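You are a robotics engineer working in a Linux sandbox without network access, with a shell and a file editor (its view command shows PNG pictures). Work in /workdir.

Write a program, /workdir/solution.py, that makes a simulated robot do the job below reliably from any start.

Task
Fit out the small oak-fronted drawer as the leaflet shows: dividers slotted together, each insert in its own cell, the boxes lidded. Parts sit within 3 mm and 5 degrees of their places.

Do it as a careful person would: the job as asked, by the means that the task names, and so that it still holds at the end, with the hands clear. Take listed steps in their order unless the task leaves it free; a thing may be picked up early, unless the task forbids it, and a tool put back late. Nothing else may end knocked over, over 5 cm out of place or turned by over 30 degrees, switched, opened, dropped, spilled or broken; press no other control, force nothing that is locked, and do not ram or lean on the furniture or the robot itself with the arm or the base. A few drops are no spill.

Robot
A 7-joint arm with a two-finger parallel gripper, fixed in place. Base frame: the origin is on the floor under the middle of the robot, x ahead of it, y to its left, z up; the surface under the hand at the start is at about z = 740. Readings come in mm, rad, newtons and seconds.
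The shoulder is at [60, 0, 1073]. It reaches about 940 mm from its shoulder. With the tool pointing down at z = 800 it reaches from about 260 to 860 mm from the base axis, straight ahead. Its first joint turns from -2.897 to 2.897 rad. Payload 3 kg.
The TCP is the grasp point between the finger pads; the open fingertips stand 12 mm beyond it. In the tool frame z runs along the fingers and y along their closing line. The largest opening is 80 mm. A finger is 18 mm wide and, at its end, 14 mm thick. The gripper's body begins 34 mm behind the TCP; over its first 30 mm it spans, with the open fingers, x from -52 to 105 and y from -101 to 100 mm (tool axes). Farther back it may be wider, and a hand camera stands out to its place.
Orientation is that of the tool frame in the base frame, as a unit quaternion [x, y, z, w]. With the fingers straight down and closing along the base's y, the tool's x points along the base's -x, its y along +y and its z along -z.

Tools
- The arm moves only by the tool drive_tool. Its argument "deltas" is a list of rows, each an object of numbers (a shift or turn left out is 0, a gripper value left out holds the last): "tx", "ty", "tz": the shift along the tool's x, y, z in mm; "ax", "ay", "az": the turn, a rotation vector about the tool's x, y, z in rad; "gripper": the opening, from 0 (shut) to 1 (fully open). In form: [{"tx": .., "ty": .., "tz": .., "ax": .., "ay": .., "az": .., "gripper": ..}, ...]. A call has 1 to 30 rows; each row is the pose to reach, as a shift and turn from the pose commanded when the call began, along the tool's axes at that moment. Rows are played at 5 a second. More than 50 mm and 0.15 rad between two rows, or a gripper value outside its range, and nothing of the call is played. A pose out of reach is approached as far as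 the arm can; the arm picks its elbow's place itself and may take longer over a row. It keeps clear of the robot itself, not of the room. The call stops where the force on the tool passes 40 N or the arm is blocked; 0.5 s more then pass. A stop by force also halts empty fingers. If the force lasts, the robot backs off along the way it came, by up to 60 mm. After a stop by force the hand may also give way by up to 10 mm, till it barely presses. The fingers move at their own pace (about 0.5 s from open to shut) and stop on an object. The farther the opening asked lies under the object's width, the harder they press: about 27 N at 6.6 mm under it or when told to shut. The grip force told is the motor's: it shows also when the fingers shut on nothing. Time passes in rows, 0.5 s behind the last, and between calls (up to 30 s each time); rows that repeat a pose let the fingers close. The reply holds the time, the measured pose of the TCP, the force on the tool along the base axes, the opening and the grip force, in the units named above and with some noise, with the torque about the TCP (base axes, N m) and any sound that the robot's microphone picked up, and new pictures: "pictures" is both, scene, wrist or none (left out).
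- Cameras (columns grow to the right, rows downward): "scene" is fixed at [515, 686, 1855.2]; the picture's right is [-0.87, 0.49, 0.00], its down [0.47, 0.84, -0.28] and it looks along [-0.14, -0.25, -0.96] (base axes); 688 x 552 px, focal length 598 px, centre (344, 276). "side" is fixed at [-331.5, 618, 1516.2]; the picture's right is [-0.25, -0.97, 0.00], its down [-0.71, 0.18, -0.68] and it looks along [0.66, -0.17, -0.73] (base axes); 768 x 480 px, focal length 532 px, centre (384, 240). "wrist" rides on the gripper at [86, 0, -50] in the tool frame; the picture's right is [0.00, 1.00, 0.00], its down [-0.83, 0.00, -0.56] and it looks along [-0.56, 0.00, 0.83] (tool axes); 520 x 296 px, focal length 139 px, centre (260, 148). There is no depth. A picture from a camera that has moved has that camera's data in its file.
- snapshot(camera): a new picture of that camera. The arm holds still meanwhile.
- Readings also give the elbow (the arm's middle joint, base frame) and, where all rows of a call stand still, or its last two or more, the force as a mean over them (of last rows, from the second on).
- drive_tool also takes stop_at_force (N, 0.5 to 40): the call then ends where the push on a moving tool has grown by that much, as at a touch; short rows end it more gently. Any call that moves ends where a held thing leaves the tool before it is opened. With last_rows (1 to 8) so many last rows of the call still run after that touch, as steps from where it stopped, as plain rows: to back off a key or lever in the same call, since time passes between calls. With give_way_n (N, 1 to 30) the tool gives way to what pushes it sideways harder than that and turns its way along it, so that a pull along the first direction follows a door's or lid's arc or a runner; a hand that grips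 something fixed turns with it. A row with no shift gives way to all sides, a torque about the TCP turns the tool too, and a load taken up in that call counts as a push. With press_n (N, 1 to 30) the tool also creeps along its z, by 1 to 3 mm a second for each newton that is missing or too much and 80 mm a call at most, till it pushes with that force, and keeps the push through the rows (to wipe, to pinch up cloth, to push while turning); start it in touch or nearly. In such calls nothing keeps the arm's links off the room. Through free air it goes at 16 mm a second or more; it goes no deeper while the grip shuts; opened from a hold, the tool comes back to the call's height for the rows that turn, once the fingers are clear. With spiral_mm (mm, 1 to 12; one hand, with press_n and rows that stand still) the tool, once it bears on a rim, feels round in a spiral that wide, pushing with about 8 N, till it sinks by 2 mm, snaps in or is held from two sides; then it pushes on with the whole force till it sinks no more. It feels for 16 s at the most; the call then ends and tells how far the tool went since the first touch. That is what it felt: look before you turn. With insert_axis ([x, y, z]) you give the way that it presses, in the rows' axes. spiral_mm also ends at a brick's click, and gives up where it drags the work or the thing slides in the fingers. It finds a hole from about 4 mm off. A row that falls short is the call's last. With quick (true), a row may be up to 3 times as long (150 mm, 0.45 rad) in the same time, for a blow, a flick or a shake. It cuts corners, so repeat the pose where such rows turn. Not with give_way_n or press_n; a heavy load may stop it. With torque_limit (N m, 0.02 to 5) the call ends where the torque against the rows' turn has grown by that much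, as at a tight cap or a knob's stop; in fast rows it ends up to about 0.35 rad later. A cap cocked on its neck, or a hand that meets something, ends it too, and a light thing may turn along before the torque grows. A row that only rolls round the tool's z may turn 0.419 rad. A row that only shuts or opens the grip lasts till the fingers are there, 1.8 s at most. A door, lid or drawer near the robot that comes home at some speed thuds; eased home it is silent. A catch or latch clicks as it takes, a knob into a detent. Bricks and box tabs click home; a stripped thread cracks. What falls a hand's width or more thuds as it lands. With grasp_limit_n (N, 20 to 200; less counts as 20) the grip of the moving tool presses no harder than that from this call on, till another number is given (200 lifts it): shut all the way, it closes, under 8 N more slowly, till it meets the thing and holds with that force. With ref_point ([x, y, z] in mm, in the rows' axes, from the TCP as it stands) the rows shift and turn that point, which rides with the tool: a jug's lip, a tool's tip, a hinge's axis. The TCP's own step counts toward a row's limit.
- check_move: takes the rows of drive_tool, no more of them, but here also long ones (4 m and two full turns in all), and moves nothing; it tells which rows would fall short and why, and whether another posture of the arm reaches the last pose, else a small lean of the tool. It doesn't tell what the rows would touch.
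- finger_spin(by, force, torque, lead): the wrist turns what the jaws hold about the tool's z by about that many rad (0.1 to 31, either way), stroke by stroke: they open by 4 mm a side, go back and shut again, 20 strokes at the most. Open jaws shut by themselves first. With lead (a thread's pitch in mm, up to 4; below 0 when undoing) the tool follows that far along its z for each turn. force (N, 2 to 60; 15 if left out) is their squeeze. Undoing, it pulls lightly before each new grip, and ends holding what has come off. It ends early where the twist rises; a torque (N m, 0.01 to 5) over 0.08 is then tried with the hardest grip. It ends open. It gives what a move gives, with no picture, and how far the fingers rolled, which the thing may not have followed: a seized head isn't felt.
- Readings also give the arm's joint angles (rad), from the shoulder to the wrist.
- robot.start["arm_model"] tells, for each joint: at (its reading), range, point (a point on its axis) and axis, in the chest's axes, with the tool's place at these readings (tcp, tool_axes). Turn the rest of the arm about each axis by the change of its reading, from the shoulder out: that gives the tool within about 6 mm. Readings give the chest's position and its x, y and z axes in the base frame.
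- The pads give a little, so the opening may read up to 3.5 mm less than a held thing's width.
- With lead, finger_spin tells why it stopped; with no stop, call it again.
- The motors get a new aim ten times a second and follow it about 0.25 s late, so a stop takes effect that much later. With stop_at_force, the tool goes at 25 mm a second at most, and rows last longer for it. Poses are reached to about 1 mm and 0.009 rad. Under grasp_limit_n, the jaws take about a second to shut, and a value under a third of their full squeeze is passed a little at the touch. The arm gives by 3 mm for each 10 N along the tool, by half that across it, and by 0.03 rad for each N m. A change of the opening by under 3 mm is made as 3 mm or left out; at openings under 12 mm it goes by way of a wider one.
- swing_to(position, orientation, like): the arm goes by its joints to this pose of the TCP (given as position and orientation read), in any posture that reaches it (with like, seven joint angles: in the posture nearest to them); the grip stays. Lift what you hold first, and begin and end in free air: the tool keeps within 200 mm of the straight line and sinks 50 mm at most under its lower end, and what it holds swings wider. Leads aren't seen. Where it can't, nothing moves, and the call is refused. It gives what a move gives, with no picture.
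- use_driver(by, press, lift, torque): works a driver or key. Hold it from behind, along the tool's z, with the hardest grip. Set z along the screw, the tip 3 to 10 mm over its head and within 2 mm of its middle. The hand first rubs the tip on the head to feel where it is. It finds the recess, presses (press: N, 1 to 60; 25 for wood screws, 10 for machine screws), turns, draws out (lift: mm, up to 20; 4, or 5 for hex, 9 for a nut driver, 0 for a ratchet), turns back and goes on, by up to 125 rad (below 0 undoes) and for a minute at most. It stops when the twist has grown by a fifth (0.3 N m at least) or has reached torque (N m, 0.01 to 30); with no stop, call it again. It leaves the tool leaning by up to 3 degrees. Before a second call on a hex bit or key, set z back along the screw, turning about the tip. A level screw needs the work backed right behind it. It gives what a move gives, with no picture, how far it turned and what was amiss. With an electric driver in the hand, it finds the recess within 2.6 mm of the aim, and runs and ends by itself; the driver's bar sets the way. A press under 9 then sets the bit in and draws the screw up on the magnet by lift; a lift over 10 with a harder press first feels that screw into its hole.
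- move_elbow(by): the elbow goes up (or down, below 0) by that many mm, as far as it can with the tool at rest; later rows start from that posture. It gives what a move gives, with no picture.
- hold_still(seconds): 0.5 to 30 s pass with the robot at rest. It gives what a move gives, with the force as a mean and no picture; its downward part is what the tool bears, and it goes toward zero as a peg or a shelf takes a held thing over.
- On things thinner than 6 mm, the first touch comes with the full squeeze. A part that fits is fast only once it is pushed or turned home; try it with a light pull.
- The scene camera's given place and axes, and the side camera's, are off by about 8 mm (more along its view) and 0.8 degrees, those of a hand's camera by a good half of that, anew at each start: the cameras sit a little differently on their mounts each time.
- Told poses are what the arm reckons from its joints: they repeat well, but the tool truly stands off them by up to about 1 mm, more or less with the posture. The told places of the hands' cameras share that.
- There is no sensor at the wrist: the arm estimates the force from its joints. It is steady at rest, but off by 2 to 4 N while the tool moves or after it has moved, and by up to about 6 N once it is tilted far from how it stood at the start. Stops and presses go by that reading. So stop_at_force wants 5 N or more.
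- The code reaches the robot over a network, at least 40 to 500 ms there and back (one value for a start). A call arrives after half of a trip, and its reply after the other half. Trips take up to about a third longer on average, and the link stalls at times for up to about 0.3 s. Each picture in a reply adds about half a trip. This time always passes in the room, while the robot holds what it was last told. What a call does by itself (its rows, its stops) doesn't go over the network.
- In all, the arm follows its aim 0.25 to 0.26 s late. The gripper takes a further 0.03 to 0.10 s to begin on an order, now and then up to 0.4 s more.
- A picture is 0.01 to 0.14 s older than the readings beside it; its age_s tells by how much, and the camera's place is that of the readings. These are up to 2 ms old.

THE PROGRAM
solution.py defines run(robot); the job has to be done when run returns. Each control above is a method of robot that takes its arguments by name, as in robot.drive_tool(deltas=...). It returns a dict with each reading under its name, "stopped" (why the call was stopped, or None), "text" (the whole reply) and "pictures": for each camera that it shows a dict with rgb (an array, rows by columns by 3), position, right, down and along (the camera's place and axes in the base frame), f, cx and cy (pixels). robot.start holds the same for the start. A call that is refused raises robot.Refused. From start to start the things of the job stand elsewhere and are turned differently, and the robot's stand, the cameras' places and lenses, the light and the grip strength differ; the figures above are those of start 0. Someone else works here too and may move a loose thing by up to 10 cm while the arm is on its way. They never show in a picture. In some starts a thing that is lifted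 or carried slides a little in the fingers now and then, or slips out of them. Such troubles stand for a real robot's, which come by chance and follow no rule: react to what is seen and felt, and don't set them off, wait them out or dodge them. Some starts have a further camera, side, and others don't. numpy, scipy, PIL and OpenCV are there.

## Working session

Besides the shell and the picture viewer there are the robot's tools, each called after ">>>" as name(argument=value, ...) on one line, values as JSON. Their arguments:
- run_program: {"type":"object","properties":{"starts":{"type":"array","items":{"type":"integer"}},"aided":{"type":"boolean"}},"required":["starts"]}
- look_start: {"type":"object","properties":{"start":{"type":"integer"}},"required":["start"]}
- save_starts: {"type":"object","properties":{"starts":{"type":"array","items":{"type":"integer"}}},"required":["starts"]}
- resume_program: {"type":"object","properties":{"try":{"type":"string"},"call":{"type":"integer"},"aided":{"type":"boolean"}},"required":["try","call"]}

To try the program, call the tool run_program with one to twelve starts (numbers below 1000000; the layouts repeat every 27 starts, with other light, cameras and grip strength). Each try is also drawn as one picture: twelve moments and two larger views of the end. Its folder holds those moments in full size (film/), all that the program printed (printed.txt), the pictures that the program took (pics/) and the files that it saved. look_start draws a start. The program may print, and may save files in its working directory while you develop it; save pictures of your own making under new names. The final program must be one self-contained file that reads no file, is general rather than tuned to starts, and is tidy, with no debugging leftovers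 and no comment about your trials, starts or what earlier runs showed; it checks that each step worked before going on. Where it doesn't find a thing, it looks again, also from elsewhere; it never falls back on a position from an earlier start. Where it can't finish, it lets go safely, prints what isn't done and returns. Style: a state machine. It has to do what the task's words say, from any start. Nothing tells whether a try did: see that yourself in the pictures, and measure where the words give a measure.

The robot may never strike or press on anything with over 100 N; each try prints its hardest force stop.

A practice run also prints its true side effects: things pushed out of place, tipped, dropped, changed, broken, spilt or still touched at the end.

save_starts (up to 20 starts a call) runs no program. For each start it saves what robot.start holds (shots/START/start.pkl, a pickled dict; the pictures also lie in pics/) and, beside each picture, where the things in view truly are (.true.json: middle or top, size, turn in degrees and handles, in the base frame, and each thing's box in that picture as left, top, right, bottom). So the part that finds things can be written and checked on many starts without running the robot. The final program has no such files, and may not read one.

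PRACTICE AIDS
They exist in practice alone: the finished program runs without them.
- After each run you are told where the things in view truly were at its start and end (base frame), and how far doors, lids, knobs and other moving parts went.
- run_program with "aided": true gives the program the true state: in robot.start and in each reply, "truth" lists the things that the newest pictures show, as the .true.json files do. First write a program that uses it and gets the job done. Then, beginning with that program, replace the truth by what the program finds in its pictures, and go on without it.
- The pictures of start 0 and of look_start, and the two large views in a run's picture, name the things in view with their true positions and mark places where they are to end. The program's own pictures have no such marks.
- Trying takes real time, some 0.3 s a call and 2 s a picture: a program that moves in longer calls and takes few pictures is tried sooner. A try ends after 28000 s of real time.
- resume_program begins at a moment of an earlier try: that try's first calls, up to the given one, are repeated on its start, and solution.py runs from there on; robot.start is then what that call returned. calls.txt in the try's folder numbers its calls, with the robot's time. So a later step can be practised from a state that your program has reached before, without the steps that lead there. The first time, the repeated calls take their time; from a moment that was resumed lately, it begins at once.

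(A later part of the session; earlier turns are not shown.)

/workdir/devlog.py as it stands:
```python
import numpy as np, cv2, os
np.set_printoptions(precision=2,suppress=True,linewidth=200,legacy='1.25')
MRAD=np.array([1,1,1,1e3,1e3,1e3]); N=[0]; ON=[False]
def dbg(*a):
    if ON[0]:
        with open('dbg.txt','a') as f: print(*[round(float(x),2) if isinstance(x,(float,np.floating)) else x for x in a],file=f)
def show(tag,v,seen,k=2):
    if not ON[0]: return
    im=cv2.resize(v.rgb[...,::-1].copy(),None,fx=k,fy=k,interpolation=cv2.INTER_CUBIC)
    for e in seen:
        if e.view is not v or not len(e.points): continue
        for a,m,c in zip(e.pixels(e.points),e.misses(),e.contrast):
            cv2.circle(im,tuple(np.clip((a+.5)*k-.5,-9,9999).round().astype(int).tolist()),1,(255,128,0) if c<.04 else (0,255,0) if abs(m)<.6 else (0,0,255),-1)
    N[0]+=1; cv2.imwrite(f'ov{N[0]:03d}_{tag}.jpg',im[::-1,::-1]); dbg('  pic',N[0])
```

```bash
cd /workdir && cp core.py core017.py && wc -l src/*.py && cat build.sh && cat src/10_geometry.py src/20_shapes.py
```

```text
   81 src/10_geometry.py
  211 src/20_shapes.py
  148 src/30_vision.py
  138 src/40_find.py
  106 src/50_arm.py
  179 src/60_plan.py
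  553 src/70_job.py
 1416 total
#!/bin/sh
cd /workdir; cat src/[0-9]*.py > core.py; python3 -c "import core"
import itertools
from typing import NamedTuple

import cv2
import numpy as np
from numpy.linalg import inv as inverse
from scipy.spatial.transform import Rotation

TABLE = 740.0
from devlog import dbg, show, MRAD  #DEV


# ----------------------------------------------------------------- geometry

def frame(position=(0, 0, 0), rotation=None):
    pose = np.eye(4)
    pose[:3, 3] = position
    if rotation is not None:
        pose[:3, :3] = rotation
    return pose


def shift(x=0.0, y=0.0, z=0.0):
    return frame((x, y, z))


def turn(axis, degrees):
    return frame(rotation=Rotation.from_euler(axis, degrees, degrees=True).as_matrix())


def flat(x, y, z, yaw):
    return shift(x, y, z) @ turn("z", yaw)


def place(pose, points):
    return np.asarray(points, float) @ pose[:3, :3].T + pose[:3, 3]


def from_step(step):
    """Pose of a shift (mm) and a rotation vector (rad)."""
    return frame(step[:3], Rotation.from_rotvec(step[3:]).as_matrix())


def to_step(pose):
    return np.r_[pose[:3, 3], Rotation.from_matrix(pose[:3, :3]).as_rotvec()]


def heading(vector):
    return float(np.degrees(np.arctan2(vector[1], vector[0])))


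def lean(pose):
    """Angle between a pose's z axis and the vertical, in degrees."""
    return float(np.degrees(np.arccos(np.clip(pose[2, 2], -1, 1))))


def gap_to(a, b):
    return float(np.linalg.norm(a[:3, 3] - b[:3, 3]))


def corners(boxes):
    """The corners of boxes (rows x0, x1, y0, y1, z0, z1)."""
    return np.array([point for box in boxes for point in itertools.product(*box.reshape(3, 2))])


def box_distance(points, boxes):
    """Signed distance of each point to the nearest box."""
    out = np.maximum(boxes[:, 0::2] - points[:, None], points[:, None] - boxes[:, 1::2])
    return (np.linalg.norm(np.maximum(out, 0), axis=2) + np.minimum(out.max(2), 0)).min(1)


def hidden(eye, points, boxes):
    """Which points are hidden from the eye by any of the boxes."""
    ray = eye - points
    ray = np.where(np.abs(ray) < 1e-9, 1e-9, ray)[:, None]
    a = (boxes[:, 0::2] + 0.15 - points[:, None]) / ray
    b = (boxes[:, 1::2] - 0.15 - points[:, None]) / ray
    enter, leave = np.minimum(a, b).max(2), np.maximum(a, b).min(2)
    return ((leave > np.maximum(enter, 0)) & (enter < 1)).any(1)


# ------------------------------------------------------------------- shapes

WALL_TOP, FLOOR, PITCH = 66.0, 8.0, 66.0
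HALF_WIDTH, HALF_DEPTH, WALL, GROOVE = 129.0, 96.0, 11.7, 3.65
DIVIDER_HEIGHT = 40.0


class Shape:
    """A rigid thing, its origin in the middle of its foot: edges and colours to see, boxes to avoid.

    Its outline is searched for at the given level, and repeats after a turn by `period` degrees.
    """

    def __init__(self, kind, level, period, spacing=3.0):
        self.kind, self.level, self.period, self.spacing = kind, level, period, spacing
        self.spots = {}  # colour: points
        self.edges = np.zeros((0, 10))  # point, tangent, direction of the brighter side, length
        self.boxes = np.zeros((0, 6))
        self.hull = np.zeros((0, 3))  # points on the surface

    def line(self, a, b, bright=(0, 0, 0), least=2):
        a, b = np.array(a, float), np.array(b, float)
        length = np.linalg.norm(b - a)
        tangent, trim = (b - a) / length, min(2.0, length / 5)
        points = np.linspace(a + trim * tangent, b - trim * tangent, max(least, int(length / self.spacing)))
        rest = np.tile(np.r_[tangent, bright, length / len(points)], (len(points), 1))
        self.edges = np.vstack([self.edges, np.c_[points, rest]])

    def circle(self, centre, radius, bright=0):
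        angle = np.linspace(0, 2 * np.pi, int(2 * np.pi * radius / self.spacing), endpoint=False)
        out = np.c_[np.cos(angle), np.sin(angle), 0 * angle]
        along = np.c_[-out[:, 1], out[:, 0], out[:, 2]]
        self.edges = np.vstack([self.edges, np.c_[centre + radius * out, along, bright * out, 0 * angle + self.spacing]])

    def square(self, half, z, bright=0):
        for s in (-1, 1):
            self.line((-half, s * half, z), (half, s * half, z), (0, s * bright, 0))
            self.line((s * half, -half, z), (s * half, half, z), (s * bright, 0, 0))

    def cuboid(self, half, low, high):
        self.square(half, low)
        self.square(half, high)
        for x, y in itertools.product((-half, half), repeat=2):
            self.line((x, y, low), (x, y, high))
        self.solid((-half, half), (-half, half), (low, high))

    def paint(self, colour, xs, ys, zs):
        points = np.array(list(itertools.product(xs, ys, zs)), float)
        self.spots[colour] = np.vstack([self.spots.get(colour, points[:0]), points])

    def solid(self, xs, ys, zs):
        box = np.r_[sorted(xs), sorted(ys), sorted(zs)]
        self.boxes = np.vstack([self.boxes, box])
        ticks = [np.linspace(a, b, 2 + int((b - a) / 10)) for a, b in box.reshape(3, 2)]
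        grid = np.stack(np.meshgrid(*ticks), -1).reshape(-1, 3)
        self.hull = np.vstack([self.hull, grid[box_distance(grid, box[None]) > -0.01]])


def drawer_shape():
    """x runs to the right and y to the back, as seen from the oak front."""
    shape = Shape("drawer", WALL_TOP, 360, spacing=6.0)
    a, b, top = HALF_WIDTH, HALF_DEPTH, WALL_TOP
    for axes, reach, span, grooves in (([0, 1, 2], b, a, (-PITCH, 0, PITCH)),
                                       ([1, 0, 2], a, b, (-PITCH / 2, PITCH / 2))):
        def at(*point, axes=axes):
            return [point[k] for k in axes]

        cuts = np.r_[-span, np.add.outer(grooves, (-GROOVE, GROOVE)).ravel(), span].reshape(-1, 2)
        for s in (-1, 1):
            face = s * reach
            for start, end in cuts:
                shape.line(at(start, face, top), at(end, face, top), at(0, s, 0))
                shape.line(at(start, face, FLOOR), at(end, face, FLOOR))
                shape.solid(*at((start, end), (face, face + 4 * s), (0, top)))
            for groove in grooves:
                shape.line(at(groove - GROOVE, face + 4 * s, top), at(groove + GROOVE, face + 4 * s, top), at(0, s, 0))
                for k in (-1, 1):
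                    lip = at(groove + GROOVE * k, face, top)
                    shape.line(at(groove + GROOVE * k, face, FLOOR + 5), lip, at(k, 0, 0))
                    shape.line(at(groove + GROOVE * k, face + 4 * s, top), lip, at(k, 0, 0))
            outer = face + WALL * s
            shape.line(at(-span - WALL, outer, top), at(span + WALL, outer, top))
            shape.solid(*at((-span - WALL, span + WALL), (face + 4 * s, outer), (0, top)))
    back, front, half, high = -108.0, -126.0, 157.0, 95.0
    for y in (back, front):
        shape.line((-half, y, high), (half, y, high))
    for x in (-half, half):
        shape.line((x, back, high), (x, front, high))
        for y in (back, front):
            shape.line((x, y, 10), (x, y, high))
    shape.solid((-half, half), (front, back), (0, high))
    return shape


def divider_shape(kind, length, notches, notched_above):
    shape = Shape(kind, DIVIDER_HEIGHT, 180, spacing=4.0)
    half, top = length / 2, DIVIDER_HEIGHT
    whole = [(-half, half)]
    pieces = np.r_[-half, np.add.outer(notches, (-GROOVE, GROOVE)).ravel(), half].reshape(-1, 2)
    for spans, heights in zip((whole, pieces) if notched_above else (pieces, whole), ((0, top / 2), (top / 2, top))):
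        for start, end in spans:
            shape.solid((start, end), (-3, 3), heights)
            for x, y in itertools.product((start, end), (-3, 3)):
                shape.line((x, y, heights[0]), (x, y, heights[1]))
            for s in (-1, 1):
                if heights[0]:
                    shape.line((start, 3 * s, top), (end, 3 * s, top))
                    x = end if s > 0 else start
                    shape.line((x, -3, top), (x, 3, top), least=5)
                else:
                    shape.line((start, 3 * s, 0), (end, 3 * s, 0))
    for s in (-1, 1):
        shape.line((s * (half - 3), -3, top), (s * (half - 3), 3, top), least=5)
        shape.line((s * half, -3, 0), (s * half, 3, 0), least=5)
    shape.paint("pine", np.linspace(8 - half, half - 8, 8), [0], [top])
    return shape


def box_shape():
    shape = Shape("box", 56.0, 90)
    shape.cuboid(29, 0, 56)
    shape.square(25.5, 56, bright=1)
    shape.hull = shape.hull[np.abs(shape.hull[:, :2]).max(1) > 25]
    shape.paint("hollow", (-18, 0, 18), (-18, 0, 18), [56])
    shape.paint("walnut", (-29, 29), (-18, 0, 18), (15, 45))
    shape.paint("walnut", (-18, 0, 18), (-29, 29), (15, 45))
    return shape


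def lid_shape():
    shape = Shape("lid", 11.6, 90)
    shape.cuboid(29, 6, 11.6)
    shape.solid((-24.5, 24.5), (-24.5, 24.5), (0, 6))
    shape.solid((-8, 8), (-8, 8), (12, 28))
    shape.paint("walnut", (-22, -12, 12, 22), (-22, -12, 12, 22), [11.6])
    shape.paint("brass", (-3, 3), (-3, 3), [28])
    return shape


def block_shape():
    shape = Shape("block", 30.0, 90)
    shape.cuboid(29, 0, 30)
    for x, y in itertools.product((-16, 16), repeat=2):
        shape.circle((x, y, 30), 10.5, bright=1)
    shape.solid((-7, 7), (-7, 7), (30, 68))
    shape.paint("cherry", (-24, -12, 12, 24), (-24, -12, 12, 24), [30])
    return shape


def stand_shape():
    shape = Shape("stand", 13.5, 90)
    shape.cuboid(29, 0, 13.5)
    shape.solid((-9, 9), (-9, 9), (13.5, 72))
    shape.paint("black", (-23, -13, 13, 23), (-23, -13, 13, 23), [13.5])
    shape.paint("brass", (-3, 3), (-3, 3), [72])
    return shape


def cup_shape():
    shape = Shape("cup", 86.0, 0, spacing=2.0)
    shape.circle((0, 0, 86), 27.8, bright=1)
    for angle in np.radians((15, 35, 55, 75)):
        x, y = 29 * np.cos(angle), 29 * np.sin(angle)
        shape.solid((-x, x), (-y, y), (0, 86))
    shape.paint("steel", (-15, 0, 15), (-15, 0, 15), [86])
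    return shape


def leaflet_shape():
    """A board that leans back from its lower edge, on a plate."""
    shape = Shape("leaflet", 4.0, 360, spacing=6.0)
    half, length, board = 209.0, 300.0, shift(z=4) @ turn("x", -30)
    rim = place(board, [(-half, 0, length), (-half, 0, 0), (half, 0, 0), (half, 0, length)])
    for a, b, inward in zip(rim, rim[1:], ((1, 0, 0), (0, 0.5, 0.87), (-1, 0, 0))):
        shape.line(a, b, inward)
    for x, z in itertools.product(np.linspace(8 - half, half - 8, 9), (8, 100, 200)):
        shape.paint("paper", *place(board, (x, 0, z))[:, None])
    for low in np.arange(0, length, 30):
        (_, _, z0), (_, y, z1) = place(board, [(0, 0, low), (0, 0, low + 30)])
        shape.solid((-half, half), (y, rim[0, 1] + 4), (z0, z1))
    grid = itertools.product(np.linspace(-half, half, 36), [0], np.linspace(0, length, 31))
    shape.hull = place(board, list(grid))
    return shape


def hand_boxes(gap):
    """The gripper, its camera and the wrist in the tool frame, for an opening."""
    half = gap / 2
    fingers = [[-w, w, *sorted((s * (half + near), s * (half + far))), low, high]
               for s in (-1, 1)
               for w, near, far, low, high in ((9, 0, 14, -8, 12), (10, 2, 21, -22, -8), (11, 4, 27, -34, -22))]
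    return np.array(fingers + [[-19, 19, -102, 102, -50, -34], [-27, 27, -104, 104, -110, -50],
                               [-53, -19, -18, 18, -90, -46], [76, 114, -22, 22, -88, -49],
                               [19, 114, -22, 22, -112, -70], [-55, 55, -95, 55, -290, -110]], float)


DRAWER, LEAFLET = drawer_shape(), leaflet_shape()
SHAPES = {shape.kind: shape for shape in (
    divider_shape("long divider", 265.0, (-PITCH, 0, PITCH), True),
    divider_shape("short divider", 199.0, (-PITCH / 2, PITCH / 2), False),
    box_shape(), lid_shape(), block_shape(), stand_shape(), cup_shape())}


class Body:
    """A shape and where it is believed to be."""

    def __init__(self, shape, pose):
        self.shape, self.pose = shape, pose
        self.kind, self.score = shape.kind, 0.0
```

```bash
cd /workdir && cat src/30_vision.py
```

```text
# ------------------------------------------------------------------- vision

def spread(across, up, tip, yaw):
    """Standard deviations of a pose: shifts in mm, turns in degrees."""
    return np.r_[across, across, up, np.radians([tip, tip, yaw])]


ON_TABLE = spread(20, 0, 0, 20)
CAMERA_SLACK = spread(0.7, 0.7, 0.15, 0.15)


class View:
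    """One picture, with the pose of its camera and, for the wrist camera, of the hand."""

    def __init__(self, picture, mount=None, hand_in_camera=None, gap=0.0):
        self.rgb = picture["rgb"]
        self.image = cv2.GaussianBlur((self.rgb.astype(np.float32) / 255) ** 2.2, (0, 0), 0.6)
        self.logs = np.log(cv2.GaussianBlur(self.rgb.astype(np.float32), (0, 0), 0.5) + 8)
        self.table_colour = None
        axes = Rotation.from_matrix(np.c_[picture["right"], picture["down"], picture["along"]])
        self.told = frame(picture["position"], axes.as_matrix())
        self.pose = self.told if mount is None else self.told @ mount
        self.focal = picture["f"]
        self.centre = np.array([picture["cx"], picture["cy"]]) - 0.5
        self.hand_in_camera, self.gap = hand_in_camera, gap

    def project(self, points):
        """Pixels and depths of points of the base frame."""
        local = place(inverse(self.pose), points)
        depth = np.maximum(local[..., 2], 1e-3)
        return self.centre + self.focal * local[..., :2] / depth[..., None], depth

    def sees(self, points, bodies=()):
        pixels, depth = self.project(points)
        size = np.array(self.rgb.shape[1::-1])
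        seen = (depth > 25) & (pixels > 4).all(1) & (pixels < size - 5).all(1)
        screens = [(body.pose, body.shape.boxes) for body in bodies]
        if self.hand_in_camera is not None:
            screens.append((self.pose @ self.hand_in_camera, hand_boxes(self.gap)[:7] + [-2, 2] * 3))
        for pose, boxes in screens:
            back = inverse(pose)
            seen[seen] = ~hidden(place(back, self.pose[:3, 3]), place(back, points[seen]), boxes)
        return seen

    def sample(self, pixels, image=None):
        pixels = np.clip(pixels, -9, 9999).astype(np.float32)
        return cv2.remap(self.image if image is None else image, pixels[..., 0], pixels[..., 1],
                         cv2.INTER_LINEAR if image is not None else cv2.INTER_CUBIC,
                         borderMode=cv2.BORDER_REPLICATE)


class Edges:
    """The edges of a body that a view should show, and where the picture has them."""

    def __init__(self, view, body, scene):
        self.view, self.body = view, body
        edges = body.shape.edges
        edges = edges[view.sees(place(body.pose, edges[:, :3]), [body] + [b for b in scene if b is not body])]
        pixels, along = self.pixels(edges[:, :3]), self.pixels(edges[:, :3] + edges[:, 3:6])
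        length = np.linalg.norm(along - pixels, axis=1)
        keep = length > 0.12
        edges, pixels, along = edges[keep], pixels[keep], ((along - pixels) / (length[:, None] + 1e-9))[keep]
        self.points, self.along = edges[:, :3], along
        self.normal = np.c_[-along[:, 1], along[:, 0]]
        self.polarity = np.sign(((self.pixels(edges[:, :3] + edges[:, 6:9]) - pixels) * self.normal).sum(1))
        self.density = np.minimum(length[keep] * edges[:, 9] / 3, 1)
        self.found, self.contrast = pixels, np.zeros(len(pixels))

    def pixels(self, points):
        return self.view.project(place(self.body.pose, points))[0]

    def measure(self, reach):
        """Finds the nearest strong step in colour across each edge, within reach pixels."""
        if not len(self.points):
            return self
        pixels, steps = self.pixels(self.points), np.arange(-reach - 1, reach + 1.01, 0.25)
        across = pixels[:, None] + steps[:, None] * self.normal[:, None]
        profile = sum(self.view.sample(across + k * self.along[:, None]) for k in (-1, 0, 1)) / 3
        slope, steps = profile[:, 4:] - profile[:, :-4], steps[2:-2]
        size = np.sqrt((slope ** 2).mean(2)) * (slope.sum(2) * self.polarity[:, None] >= 0)
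        peak = size[:, 1:-1] * ((size[:, 1:-1] >= size[:, 2:]) & (size[:, 1:-1] >= size[:, :-2]))
        rows = np.arange(len(pixels))
        best = (peak * np.exp(-0.5 * (steps[1:-1] / (0.6 * reach)) ** 2)).argmax(1)
        before, here, after = (size[rows, best + k] for k in range(3))
        bend = np.minimum(before - 2 * here + after, -1e-6)
        offset = steps[best + 1] + 0.25 * np.clip(0.5 * (before - after) / bend, -1, 1)
        self.found = pixels + offset[:, None] * self.normal
        self.contrast = peak[rows, best] / (profile[rows, best + 3].mean(1) + 0.03) / 2.5
        return self

    def misses(self):
        return ((self.found - self.pixels(self.points)) * self.normal).sum(1)

    def weights(self, scale):
        strength = np.clip((self.contrast - 0.015) / 0.07, 0, 1)
        return self.density * strength ** 2 / (1 + (self.misses() / scale) ** 2) ** 2

    def slopes(self, pose):
        """How far the edges move in the picture for a small step of the body along the axes of pose."""
        world = place(self.body.pose, self.points)
        local = place(inverse(self.view.pose), world)
        pull = np.c_[self.normal, -(self.normal * local[:, :2]).sum(1) / local[:, 2]]
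        pull = self.view.focal / local[:, 2:] * pull @ self.view.pose[:3, :3].T @ pose[:3, :3]
        return np.c_[pull, np.cross(place(inverse(pose), world), pull)]


class Freedom:
    """Lets bodies or cameras step in a fit, along their own axes or a pivot's, with a prior spread."""

    def __init__(self, things, sigma, pivot=None):
        self.things, self.sigma = things, np.asarray(sigma, float)
        self.pivot = np.eye(4) if pivot is None else pivot
        self.step = np.zeros(6)

    def slopes(self, edges):
        if edges.body in self.things:
            return edges.slopes(edges.body.pose @ self.pivot) * self.sigma
        if edges.view in self.things:
            return -edges.slopes(edges.view.pose @ self.pivot) * self.sigma
        return np.zeros((len(edges.points), 6))

    def advance(self, step):
        self.step += step
        for thing in self.things:
            thing.pose = thing.pose @ self.pivot @ from_step(step * self.sigma) @ inverse(self.pivot)


def fit(views, bodies, freedoms, scene=(), reaches=(4, 2.5, 1.5, 1.5)):
    """Moves what is free until the bodies' edges lie on those in the pictures. Returns the edges."""
    scene = list(dict.fromkeys([*bodies, *scene]))
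    for reach in reaches:
        seen = [Edges(view, body, scene).measure(reach) for view in views for body in bodies]
        for scale in (0.8 * reach, 0.55 * reach, 0.4 * reach):
            slopes = np.vstack([np.hstack([free.slopes(edges) for free in freedoms]) for edges in seen])
            weights = np.concatenate([edges.weights(scale) for edges in seen]) / 0.6 ** 2
            misses = np.concatenate([edges.misses() for edges in seen])
            steps = np.linalg.solve(slopes.T @ (slopes * weights[:, None]) + np.eye(slopes.shape[1]),
                                    slopes.T @ (weights * misses) - np.concatenate([f.step for f in freedoms]))
            for free, step in zip(freedoms, steps.reshape(-1, 6)):
                free.advance(step)
    return seen


def support(seen):
    """The share of the expected edges that the pictures bear out."""
    return sum(edges.weights(1.2).sum() for edges in seen) / (sum(edges.density.sum() for edges in seen) + 5)
```

```bash
cd /workdir && cat src/40_find.py src/50_arm.py
```

```text
# ------------------------------------------------------------------ finding

# Ranges of lightness, log(red / green) and log(blue / green), each against the table's.
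COLOURS = {
    "walnut": ((-1.4, -0.25), (0.01, 0.22), (-0.2, 0.16)),
    "hollow": ((-4.0, -0.9), (0.0, 0.6), (-0.5, 0.16)),
    "cherry": ((-4.0, 0.1), (0.28, 2.0), (-2.0, 0.2)),
    "black": ((-2.0, -0.4), (-0.25, -0.04), (0.11, 0.35)),
    "steel": ((-4.0, 1.0), (-0.25, -0.03), (0.11, 0.35)),
    "paper": ((-0.3, 1.0), (-0.25, -0.02), (0.06, 0.35)),
    "brass": ((-1.5, 1.0), (-0.2, 0.4), (-2.0, -0.2)),
    "pine": ((-0.15, 1.0), (-0.18, 0.1), (-0.25, 0.08)),
}


def tones(view, points):
    logs = view.sample(view.project(points)[0][:, None], view.logs)[:, 0]
    return np.c_[logs.mean(1), logs[:, 0] - logs[:, 1], logs[:, 2] - logs[:, 1]]


def table_colour(view, scene):
    """The table's colour in a view, taken from around the drawer (the first body of the scene)."""
    if view.table_colour is None:
        grid = np.stack(np.meshgrid(np.arange(-480, 560, 15), np.arange(-170, 400, 15), [0]), -1).reshape(-1, 3)
        points = place(scene[0].pose, grid)
        points = points[view.sees(points, scene)]
        nearest = np.argsort(np.linalg.norm(points - view.pose[:3, 3], axis=1))[:900]
        found = tones(view, points[nearest]) if len(points) else np.zeros((1, 3))
        view.table_colour = np.median(found[found[:, 0] >= np.percentile(found[:, 0], 30)], 0)
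    return view.table_colour


def colour_match(body, views, scene):
    """How well the pictures show the body's colours where it is believed to be, from 0 to 1."""
    others = [body] + [other for other in scene if other is not body]
    shares = []
    for colour, spots in body.shape.spots.items():
        low, high = np.transpose(COLOURS[colour])
        points, matches = place(body.pose, spots), []
        for view in views:
            seen = points[view.sees(points, others)]
            if len(seen):
                found = tones(view, seen) - table_colour(view, scene)
                excess = (found - np.clip(found, low, high)) / (0.12, 0.03, 0.04)
                matches.extend(np.exp(-0.5 * (excess ** 2).sum(1)))
        shares.append((np.sum(matches) + 0.25) / (len(matches) + 0.5))
    return float(np.mean(shares)) if shares else 1.0


def edge_field(views, scene, grid):
    """The pictures' edges laid onto a level grid, as complex numbers of twice their direction."""
    total, weights = 0, 0
    for view in views:
        plan = view.sample(view.project(grid)[0], view.logs)
        slope = (cv2.Scharr(plan, -1, 1, 0) + 1j * cv2.Scharr(plan, -1, 0, 1)) / 16
        tensor = (slope ** 2).mean(2)
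        coarse = grid[1::3, 1::3]
        points = coarse.reshape(-1, 3)
        weight = view.sees(points, scene) * (300 / np.linalg.norm(points - view.pose[:3, 3], axis=1)) ** 3
        weight = cv2.resize(weight.reshape(coarse.shape[:2]), grid.shape[1::-1])
        total = total + weight * tensor / (np.abs(tensor) + 0.15 ** 2)
        weights = weights + weight
    return total / (weights + 0.05 * weights.max() + 1e-9)


def candidates(shape, views, scene, centre, radius, foot, cell, count):
    """The poses at which the shape's outline fits the pictures best, within radius of a centre."""
    outline = shape.edges[(np.abs(shape.edges[:, 2] - shape.level) < 0.1) & (np.abs(shape.edges[:, 5]) < 0.1)]
    size = np.linalg.norm(outline[:, :2], axis=1).max()
    ticks = np.arange(-radius - size, radius + size, cell)
    grid = np.stack(np.meshgrid(centre[0] + ticks, centre[1] + ticks, [foot + shape.level]), -1)[:, :, 0]
    field = edge_field(views, scene, grid)
    planes = [cv2.GaussianBlur(part.astype(np.float32), (0, 0), 0.6) for part in (field.real, field.imag)]
    half = int(size / cell) + 2
    yaws = np.arange(0, shape.period, np.degrees(1.2 * cell / size)) if shape.period else np.zeros(1)
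    best, best_yaw = np.full(field.shape, -1.0, np.float32), np.zeros(field.shape)
    for yaw in yaws[yaws < 180]:
        turned = turn("z", yaw)
        column, row = (place(turned, outline[:, :3])[:, :2] / cell + half + 0.5).astype(int).T
        along = place(turned, outline[:, 3:6]) @ (1, 1j, 0)
        kernel = np.zeros((2 * half + 1,) * 2, complex)
        np.add.at(kernel, (row, column), -along ** 2 * outline[:, 9] / outline[:, 9].sum())
        score = sum(cv2.filter2D(plane, -1, part.astype(np.float32), borderType=cv2.BORDER_CONSTANT)
                    for plane, part in zip(planes, (kernel.real, kernel.imag)))
        best_yaw[score > best] = yaw
        best = np.maximum(best, score)
    peaks = np.argwhere((best >= cv2.dilate(best, np.ones((3, 3)))) & (best > 0.05))
    peaks = peaks[np.argsort(-best[tuple(peaks.T)])[:count]]
    return [flat(*grid[row, column, :2], foot, best_yaw[row, column] + flip)
            for row, column in peaks for flip in ((0, 180) if shape.period > 180 else (0,))]


def likeness(body, views, scene, reach=1.5):
    """How well the pictures bear out the body, by its edges and its colours."""
    seen = [Edges(view, body, scene).measure(reach) for view in views]
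    return support(seen) * colour_match(body, views, scene)


def refine(body, views, scene, sigma=ON_TABLE, reaches=(4, 2.5, 1.5), loose=True):
    """Fits a body's pose, letting each camera be off a little. Returns its likeness."""
    told = [view.pose for view in views]
    slack = [Freedom([view], CAMERA_SLACK) for view in views if loose]
    seen = fit(views, [body], [Freedom([body], sigma)] + slack, scene, reaches)
    score = support(seen) * colour_match(body, views, scene)
    for view, pose in zip(views, told):
        view.pose = pose
    return score


def overlaps(a, b):
    """Whether two bodies would take up the same room, or one would pass for a wall of the drawer."""
    least = 4 if DRAWER in (a.shape, b.shape) else -2
    for one, other in ((a, b), (b, a)):
        points = np.vstack([one.shape.hull[::3], one.shape.boxes.reshape(-1, 3, 2).mean(2)])
        if box_distance(place(inverse(other.pose) @ one.pose, points), other.shape.boxes).min() < least:
            return True
    return False


def find(shape, views, scene, centre, radius, wanted=1, foot=TABLE, cell=3.0, count=60, enough=0.45):
    """Up to `wanted` bodies of a shape that stand near a centre, clear of the scene, the best first."""
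    twins = [other for other in scene if other.shape.level == shape.level]
    sideways = (0, -3.5, 3.5) if "divider" in shape.kind else (0,)  # a thin outline may match by one side alone
    ranked = []
    for pose in candidates(shape, views, scene, centre, radius, foot, cell, count):
        guesses = [Body(shape, pose @ shift(y=y)) for y in sideways]
        if not any(overlaps(guesses[0], other) for other in twins):
            for body in guesses:
                body.score = likeness(body, views, scene, reach=3)
            ranked.append(max(guesses, key=lambda body: body.score))
    ranked.sort(key=lambda body: -body.score)
    for body in ranked[:4 + 4 * wanted]:
        body.score = refine(body, views, scene)
    found = []
    for body in sorted(ranked[:4 + 4 * wanted], key=lambda body: -body.score):
        if body.score > enough and not any(overlaps(body, other) for other in [*scene, *found]):
            found.append(body)
    return found[:wanted]
# ---------------------------------------------------------------------- arm

SHOULDER = np.array([60.0, 0.0, 1073.0])
STEP_KEYS = ("tx", "ty", "tz", "ax", "ay", "az")


def hand_pose(point, yaw, tilt=0.0):
    """Fingers down at a point. The camera looks toward yaw; tilt leans the fingers that way."""
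    return flat(*point, yaw) @ turn("y", 180 - tilt)


def hand_yaw(pose):
    """The hand's yaw, unwrapped to where the last joint has it."""
    low = heading(pose[:3, 3] - SHOULDER) - 135
    return (heading(pose[:3, 1]) - 90 - low) % 360 + low


def wrist_turn(pose):
    """How far the last joint is turned from where the camera looks away from the shoulder, in degrees."""
    return (heading(place(inverse(pose), SHOULDER)) + 135) % 360 - 135


def reach_margin(pose):
    """How many mm or degrees the arm has to spare at a pose, with its elbow up. Below 0 it falls short."""
    x, y, z = place(inverse(pose), SHOULDER)
    stretch = np.hypot(np.hypot(x, y) - 88, z + 207)
    radius = np.hypot(*(place(pose, (0, 0, -207)) - SHOULDER)[:2])
    return min(715 - stretch, radius - 255, wrist_turn(pose) + 105, 200 - wrist_turn(pose))


def between(a, b, step=40.0):
    """Poses from a (left out) to b, turning the way that the last joint allows."""
    yaws = hand_yaw(a), hand_yaw(b)
    tips = [to_step(turn("z", -yaw) @ pose @ turn("y", 180))[3:] for yaw, pose in zip(yaws, (a, b))]
    angle = np.hypot(np.radians(yaws[1] - yaws[0]), np.linalg.norm(tips[1] - tips[0]))
    count = int(np.ceil(max(gap_to(a, b) / step, angle / 0.125, 1)))
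    return [flat(*(a[:3, 3] * (1 - k) + b[:3, 3] * k), yaws[0] * (1 - k) + yaws[1] * k)
            @ from_step(np.r_[0, 0, 0, tips[0] * (1 - k) + tips[1] * k]) @ turn("y", 180)
            for k in np.arange(1, count + 1) / count]


class Arm:
    """The robot's tools in terms of poses in the base frame."""

    def __init__(self, robot):
        self.robot = robot
        self.mount = np.eye(4)
        self.camera_samples = []
        self.read(robot.start)

    def read(self, reply):
        self.reply = reply
        self.pose = frame(reply["position"], Rotation.from_quat(reply["orientation"]).as_matrix())
        self.gap = reply["finger_gap"]
        self.force = np.array(reply["contact_force"], float)
        self.stopped = reply["stopped"]

    def play(self, poses, opening=None, **options):
        """Plays poses as rows, reckoned from where the hand is. False if the call was stopped."""
        for first in range(0, len(poses), 30):
            rows = [dict(zip(STEP_KEYS, map(float, to_step(inverse(self.pose) @ pose))))
                    for pose in poses[first:first + 30]]
            if opening is not None:
                for row in rows:
                    row["gripper"] = float(np.clip(opening / 80, 0, 1))
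            self.read(self.robot.drive_tool(deltas=rows, **options))
            if self.stopped:
                return False
        return True

    def move(self, *targets, step=40.0, **options):
        """Goes through the targets in straight lines. False if the last was not reached."""
        poses = [self.pose]
        for target in targets:
            poses += between(poses[-1], target, step)
        return self.play(poses[1:] + poses[-1:], **options) and gap_to(self.pose, targets[-1]) < 5

    def raise_elbow(self):
        """Brings the elbow back over the line from the shoulder to the wrist, where it has drifted off."""
        hub = place(self.pose, (0, 0, -207)) - SHOULDER
        aside = place(turn("z", -heading(hub)), np.subtract(self.reply["elbow"], SHOULDER))[1]
        if abs(aside) > 90:
            self.read(self.robot.move_elbow(by=80))
            dbg("elbow", aside, place(turn("z", -heading(hub)), np.subtract(self.reply["elbow"], SHOULDER))[1], self.reply["joint angles"])  #DEV

    def grip(self, opening):
        self.play([self.pose] * 3, opening=opening)

    def view(self, camera="wrist"):
        """A view of the newest picture, or of a new one."""
        if camera not in self.reply["pictures"]:
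            self.reply = dict(self.reply, pictures=self.robot.snapshot(camera=camera)["pictures"])
        picture = self.reply["pictures"][camera]
        if camera != "wrist":
            return View(picture)
        view = View(picture, self.mount, gap=self.gap)
        self.camera_samples.append(to_step(inverse(self.pose) @ view.told))
        view.hand_in_camera = inverse(self.camera)
        return view

    @property
    def camera(self):
        """The wrist camera's pose in the tool frame."""
        return from_step(np.mean(self.camera_samples, 0)) @ self.mount
```

```bash
cd /workdir && cat src/60_plan.py
```

```text
# ----------------------------------------------------------------- planning

CARRY_HEIGHT = TABLE + 112  # of the lowest point: above the oak front and the cups


class Slot:
    """Where a part belongs, in the drawer's frame."""

    def __init__(self, kind, x, y, yaw=0, foot=FLOOR):
        self.kind, self.pose, self.part, self.tries = kind, flat(x, y, foot, yaw), None, 0

    def __str__(self):
        return f"{self.kind} at ({self.pose[0, 3]:.0f}, {self.pose[1, 3]:.0f})"


def leaflet_steps():
    """The leaflet's steps, in their order."""
    def cell(column, row):
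        return (column - 1.5) * PITCH, (row - 1) * PITCH

    boxes = [cell(2, 0), cell(3, 1), cell(1, 1)]
    return ([Slot("long divider", 0, y) for y in (-PITCH / 2, PITCH / 2)]
            + [Slot("short divider", x, 0, 90) for x in (PITCH, 0, -PITCH)]
            + [Slot("box", *xy) for xy in boxes]
            + [Slot("lid", *xy, foot=FLOOR + 50) for xy in boxes]
            + [Slot("stand", *cell(0, 0)), Slot("block", *cell(1, 2)), Slot("block", *cell(2, 2))]
            + [Slot("cup", *cell(0, 2)), Slot("cup", *cell(3, 2))])


class Grip(NamedTuple):
    height: float  # of the grasp point over the part's foot
    width: float
    yaw_step: float
    offset: float = 0.0  # toward the camera, which then sees a divider's end or notch
    aside: float = 0.0  # along the closing line, to pinch a wall
    roll: float = 0.0  # of the fingers over that wall, for more reach; the part tips up as they shut
    leeway: float = 0.0  # how far off its middle the part may be held to reach it
    drop: float = 3.0  # the most that it may be let go above its seat, to slide the rest of the way


GRIPS = {"long divider": [Grip(38, 6, 180, offset=14, drop=21)],
         "short divider": [Grip(37, 6, 180, offset=50, drop=9)],
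         "box": [Grip(54, 58, 90, leeway=16)] + [Grip(52, 3.5, 90, aside=27.25 * side, roll=roll * side)
                                                 for side in (-1, 1) for roll in (0, 12, 24)],
         "lid": [Grip(26, 16, 15)], "block": [Grip(60, 14, 15)], "stand": [Grip(60, 15, 15)],
         "cup": [Grip(75, 58, 15, leeway=4)]}
TILTS = (0, -10, 10, -20, 20, -30, 30, -38, 38, -46)


class Plan(NamedTuple):
    part: Body
    grip: Grip
    take: np.ndarray  # the open hand in the part's frame
    opening: float
    twist: float  # of the part against its goal, by its symmetry
    cost: float
    spot: np.ndarray = None  # a goal on the table, where the part cannot go to its seat at once


def clearance(hand, gap, points, limit=30.0):
    """How far the hand stays from the table and from points of other things, up to a limit."""
    boxes = hand_boxes(gap)
    local = place(inverse(hand), points)
    local = local[(np.abs(local - (30, 0, -139)) < np.add((85, 104, 151), limit)).all(1)]
    room = box_distance(local, boxes).min() if len(local) else limit
    return min(room, limit, place(hand, corners(boxes))[:, 2].min() - TABLE + 4)


def hull_of(bodies):
    return np.vstack([np.zeros((0, 3))] + [place(body.pose, body.shape.hull) for body in bodies])


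def approach_room(hand, gap, points):
    """The clearance along a vertical way down to a pose."""
    return min(clearance(shift(z=z) @ hand, gap, points, 14.0) for z in (0, 15, 35, 70, 115))


def least_drop(hand, grip, points):
    """How far above a pose the hand has to stop to keep clear as it lets go. None if that is too far."""
    return next((drop for drop in np.arange(0, grip.drop + 0.1, 1.5)
                 if approach_room(shift(z=drop) @ hand, grip.width + 8, points) >= 1.5), None)


def strain(hand):
    """A cost that grows toward the limits of the arm, and is infinite beyond them."""
    margin = min(reach_margin(hand), reach_margin(shift(z=100) @ hand))
    return np.inf if margin < 0 else max(20 - margin, 0) / 5 + abs(wrist_turn(hand) - 40) / 100


def grasps(part, barred):
    """Ways to hold a part, as (cost, grip, open hand in the part's frame), the cheapest first."""
    options = []
    for grip in GRIPS[part.kind]:
        for yaw, tilt in itertools.product(np.arange(0, 360, grip.yaw_step), TILTS):
            height = grip.height + 12 * np.cos(np.radians(tilt)) + 9 * np.sin(np.radians(abs(tilt))) - 12
            for nearer in {0, grip.leeway * np.sign(tilt)}:
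                point = -grip.offset - nearer, grip.aside, height - abs(nearer) / 4
                take = turn("z", yaw) @ hand_pose(point, 0, tilt) @ turn("x", grip.roll)
                hand = part.pose @ take
                tried = sum(gap_to(hand, other) < 6 and np.allclose(hand[:3, :3], other[:3, :3], atol=0.1)
                            for other in barred)
                oddness = (abs(tilt) + abs(grip.roll) + abs(nearer) + 2 * abs(grip.aside)) / 8
                options.append((strain(hand) + oddness + 5 * tried, grip, take))
    return sorted((option for option in options if option[0] < np.inf), key=lambda option: option[0])


def plan_move(part, goal, others, barred=()):
    """The best way to take a part and set it at a goal, clear of the others. None if there is none.

    Barred hand poses have failed before, and are taken only for want of better ones.
    """
    around, own = hull_of(others), hull_of([part])
    best = None
    for cost, grip, take in grasps(part, barred):
        if best and cost >= best.cost:
            break
        room, opening = max((min(approach_room(part.pose @ take, grip.width + 2 * side, around),
                                 approach_room(part.pose @ take, grip.width + 2 * side, own) + 6,
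                                 side + 3), grip.width + 2 * side) for side in (11, 6, 4))
        if room < 1.5:
            continue
        cost += (14 - room) / 2.5 + 3 * max(4 - room, 0)
        for twist in np.arange(0, 360, part.shape.period or 30):
            hand = goal @ turn("z", twist) @ take @ turn("x", -grip.roll)
            total, limit = cost + strain(hand), best.cost if best else np.inf
            drop = least_drop(hand, grip, around) if total < limit else None
            if drop is not None and total + drop / 3 < limit:
                best = Plan(part, grip, take, opening, twist, total + drop / 3)
    return best


def free_spots(part, others):
    """Free places in easy reach, the nearest first. They lie between things on the table, and so on it."""
    standing = hull_of([part, *others])
    outline = cv2.convexHull(standing[standing[:, 2] < TABLE + 10, :2].astype(np.float32))
    around, spots = hull_of(others)[:, :2], []
    for step in itertools.product(np.arange(-420, 421, 30.0), repeat=2):
        point = part.pose[:2, 3] + step
        if (np.hypot(*step) > 60 and 400 < np.linalg.norm(point - SHOULDER[:2]) < 780
                and cv2.pointPolygonTest(outline, point.tolist(), False) > 0
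                and gap_to(others[0].pose, flat(*point, TABLE, 0)) > 200
                and np.linalg.norm(around - point, axis=1).min() > 56):
            spots.append(flat(*point, TABLE, heading(part.pose[:3, 0])))
    return sorted(spots, key=lambda spot: gap_to(spot, part.pose))


def plan_aside(part, wanted, goal, scene, barred):
    """A way to set a part down elsewhere, after which the wanted part can go to its goal. None if there is none."""
    others = [body for body in scene if body is not part]
    for spot in free_spots(part, others)[:25]:
        plan = plan_move(part, spot, others, barred)
        moved = Body(part.shape, spot)
        after = (moved, goal, others) if part is wanted else (
            wanted, goal, [body for body in [*others, moved] if body is not wanted])
        if plan and plan_move(*after):
            return plan._replace(spot=spot)
    return None


def plan_step(kind, goal, loose, scene, barred):
    """The next move toward a goal: straight there, or else a part or its neighbour to a better place."""
    parts = [body for body in loose if body.kind == kind]
    plans = [plan_move(part, goal, [body for body in scene if body is not part], barred) for part in parts]
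    if any(plans):
        return min(filter(None, plans), key=lambda plan: plan.cost + gap_to(plan.part.pose, goal) / 500)
    pairs = [(body, part) for part in parts for body in loose
             if "divider" not in body.kind and gap_to(body.pose, part.pose) < 200]
    pairs.sort(key=lambda pair: gap_to(pair[0].pose, pair[1].pose))
    return next(filter(None, (plan_aside(*pair, goal, scene, barred) for pair in pairs)), None)


def look_poses(point, distance, yaws, tilts):
    """Hand poses in reach from which the wrist camera looks at a point."""
    for tilt, yaw in itertools.product(tilts, yaws):
        hand = hand_pose(point, heading(point - SHOULDER) + yaw, tilt) @ shift(-86, 0, 50)
        hand = hand @ shift(0.56 * distance, 0, -0.83 * distance)
        if reach_margin(hand) > 10:
            yield hand
```

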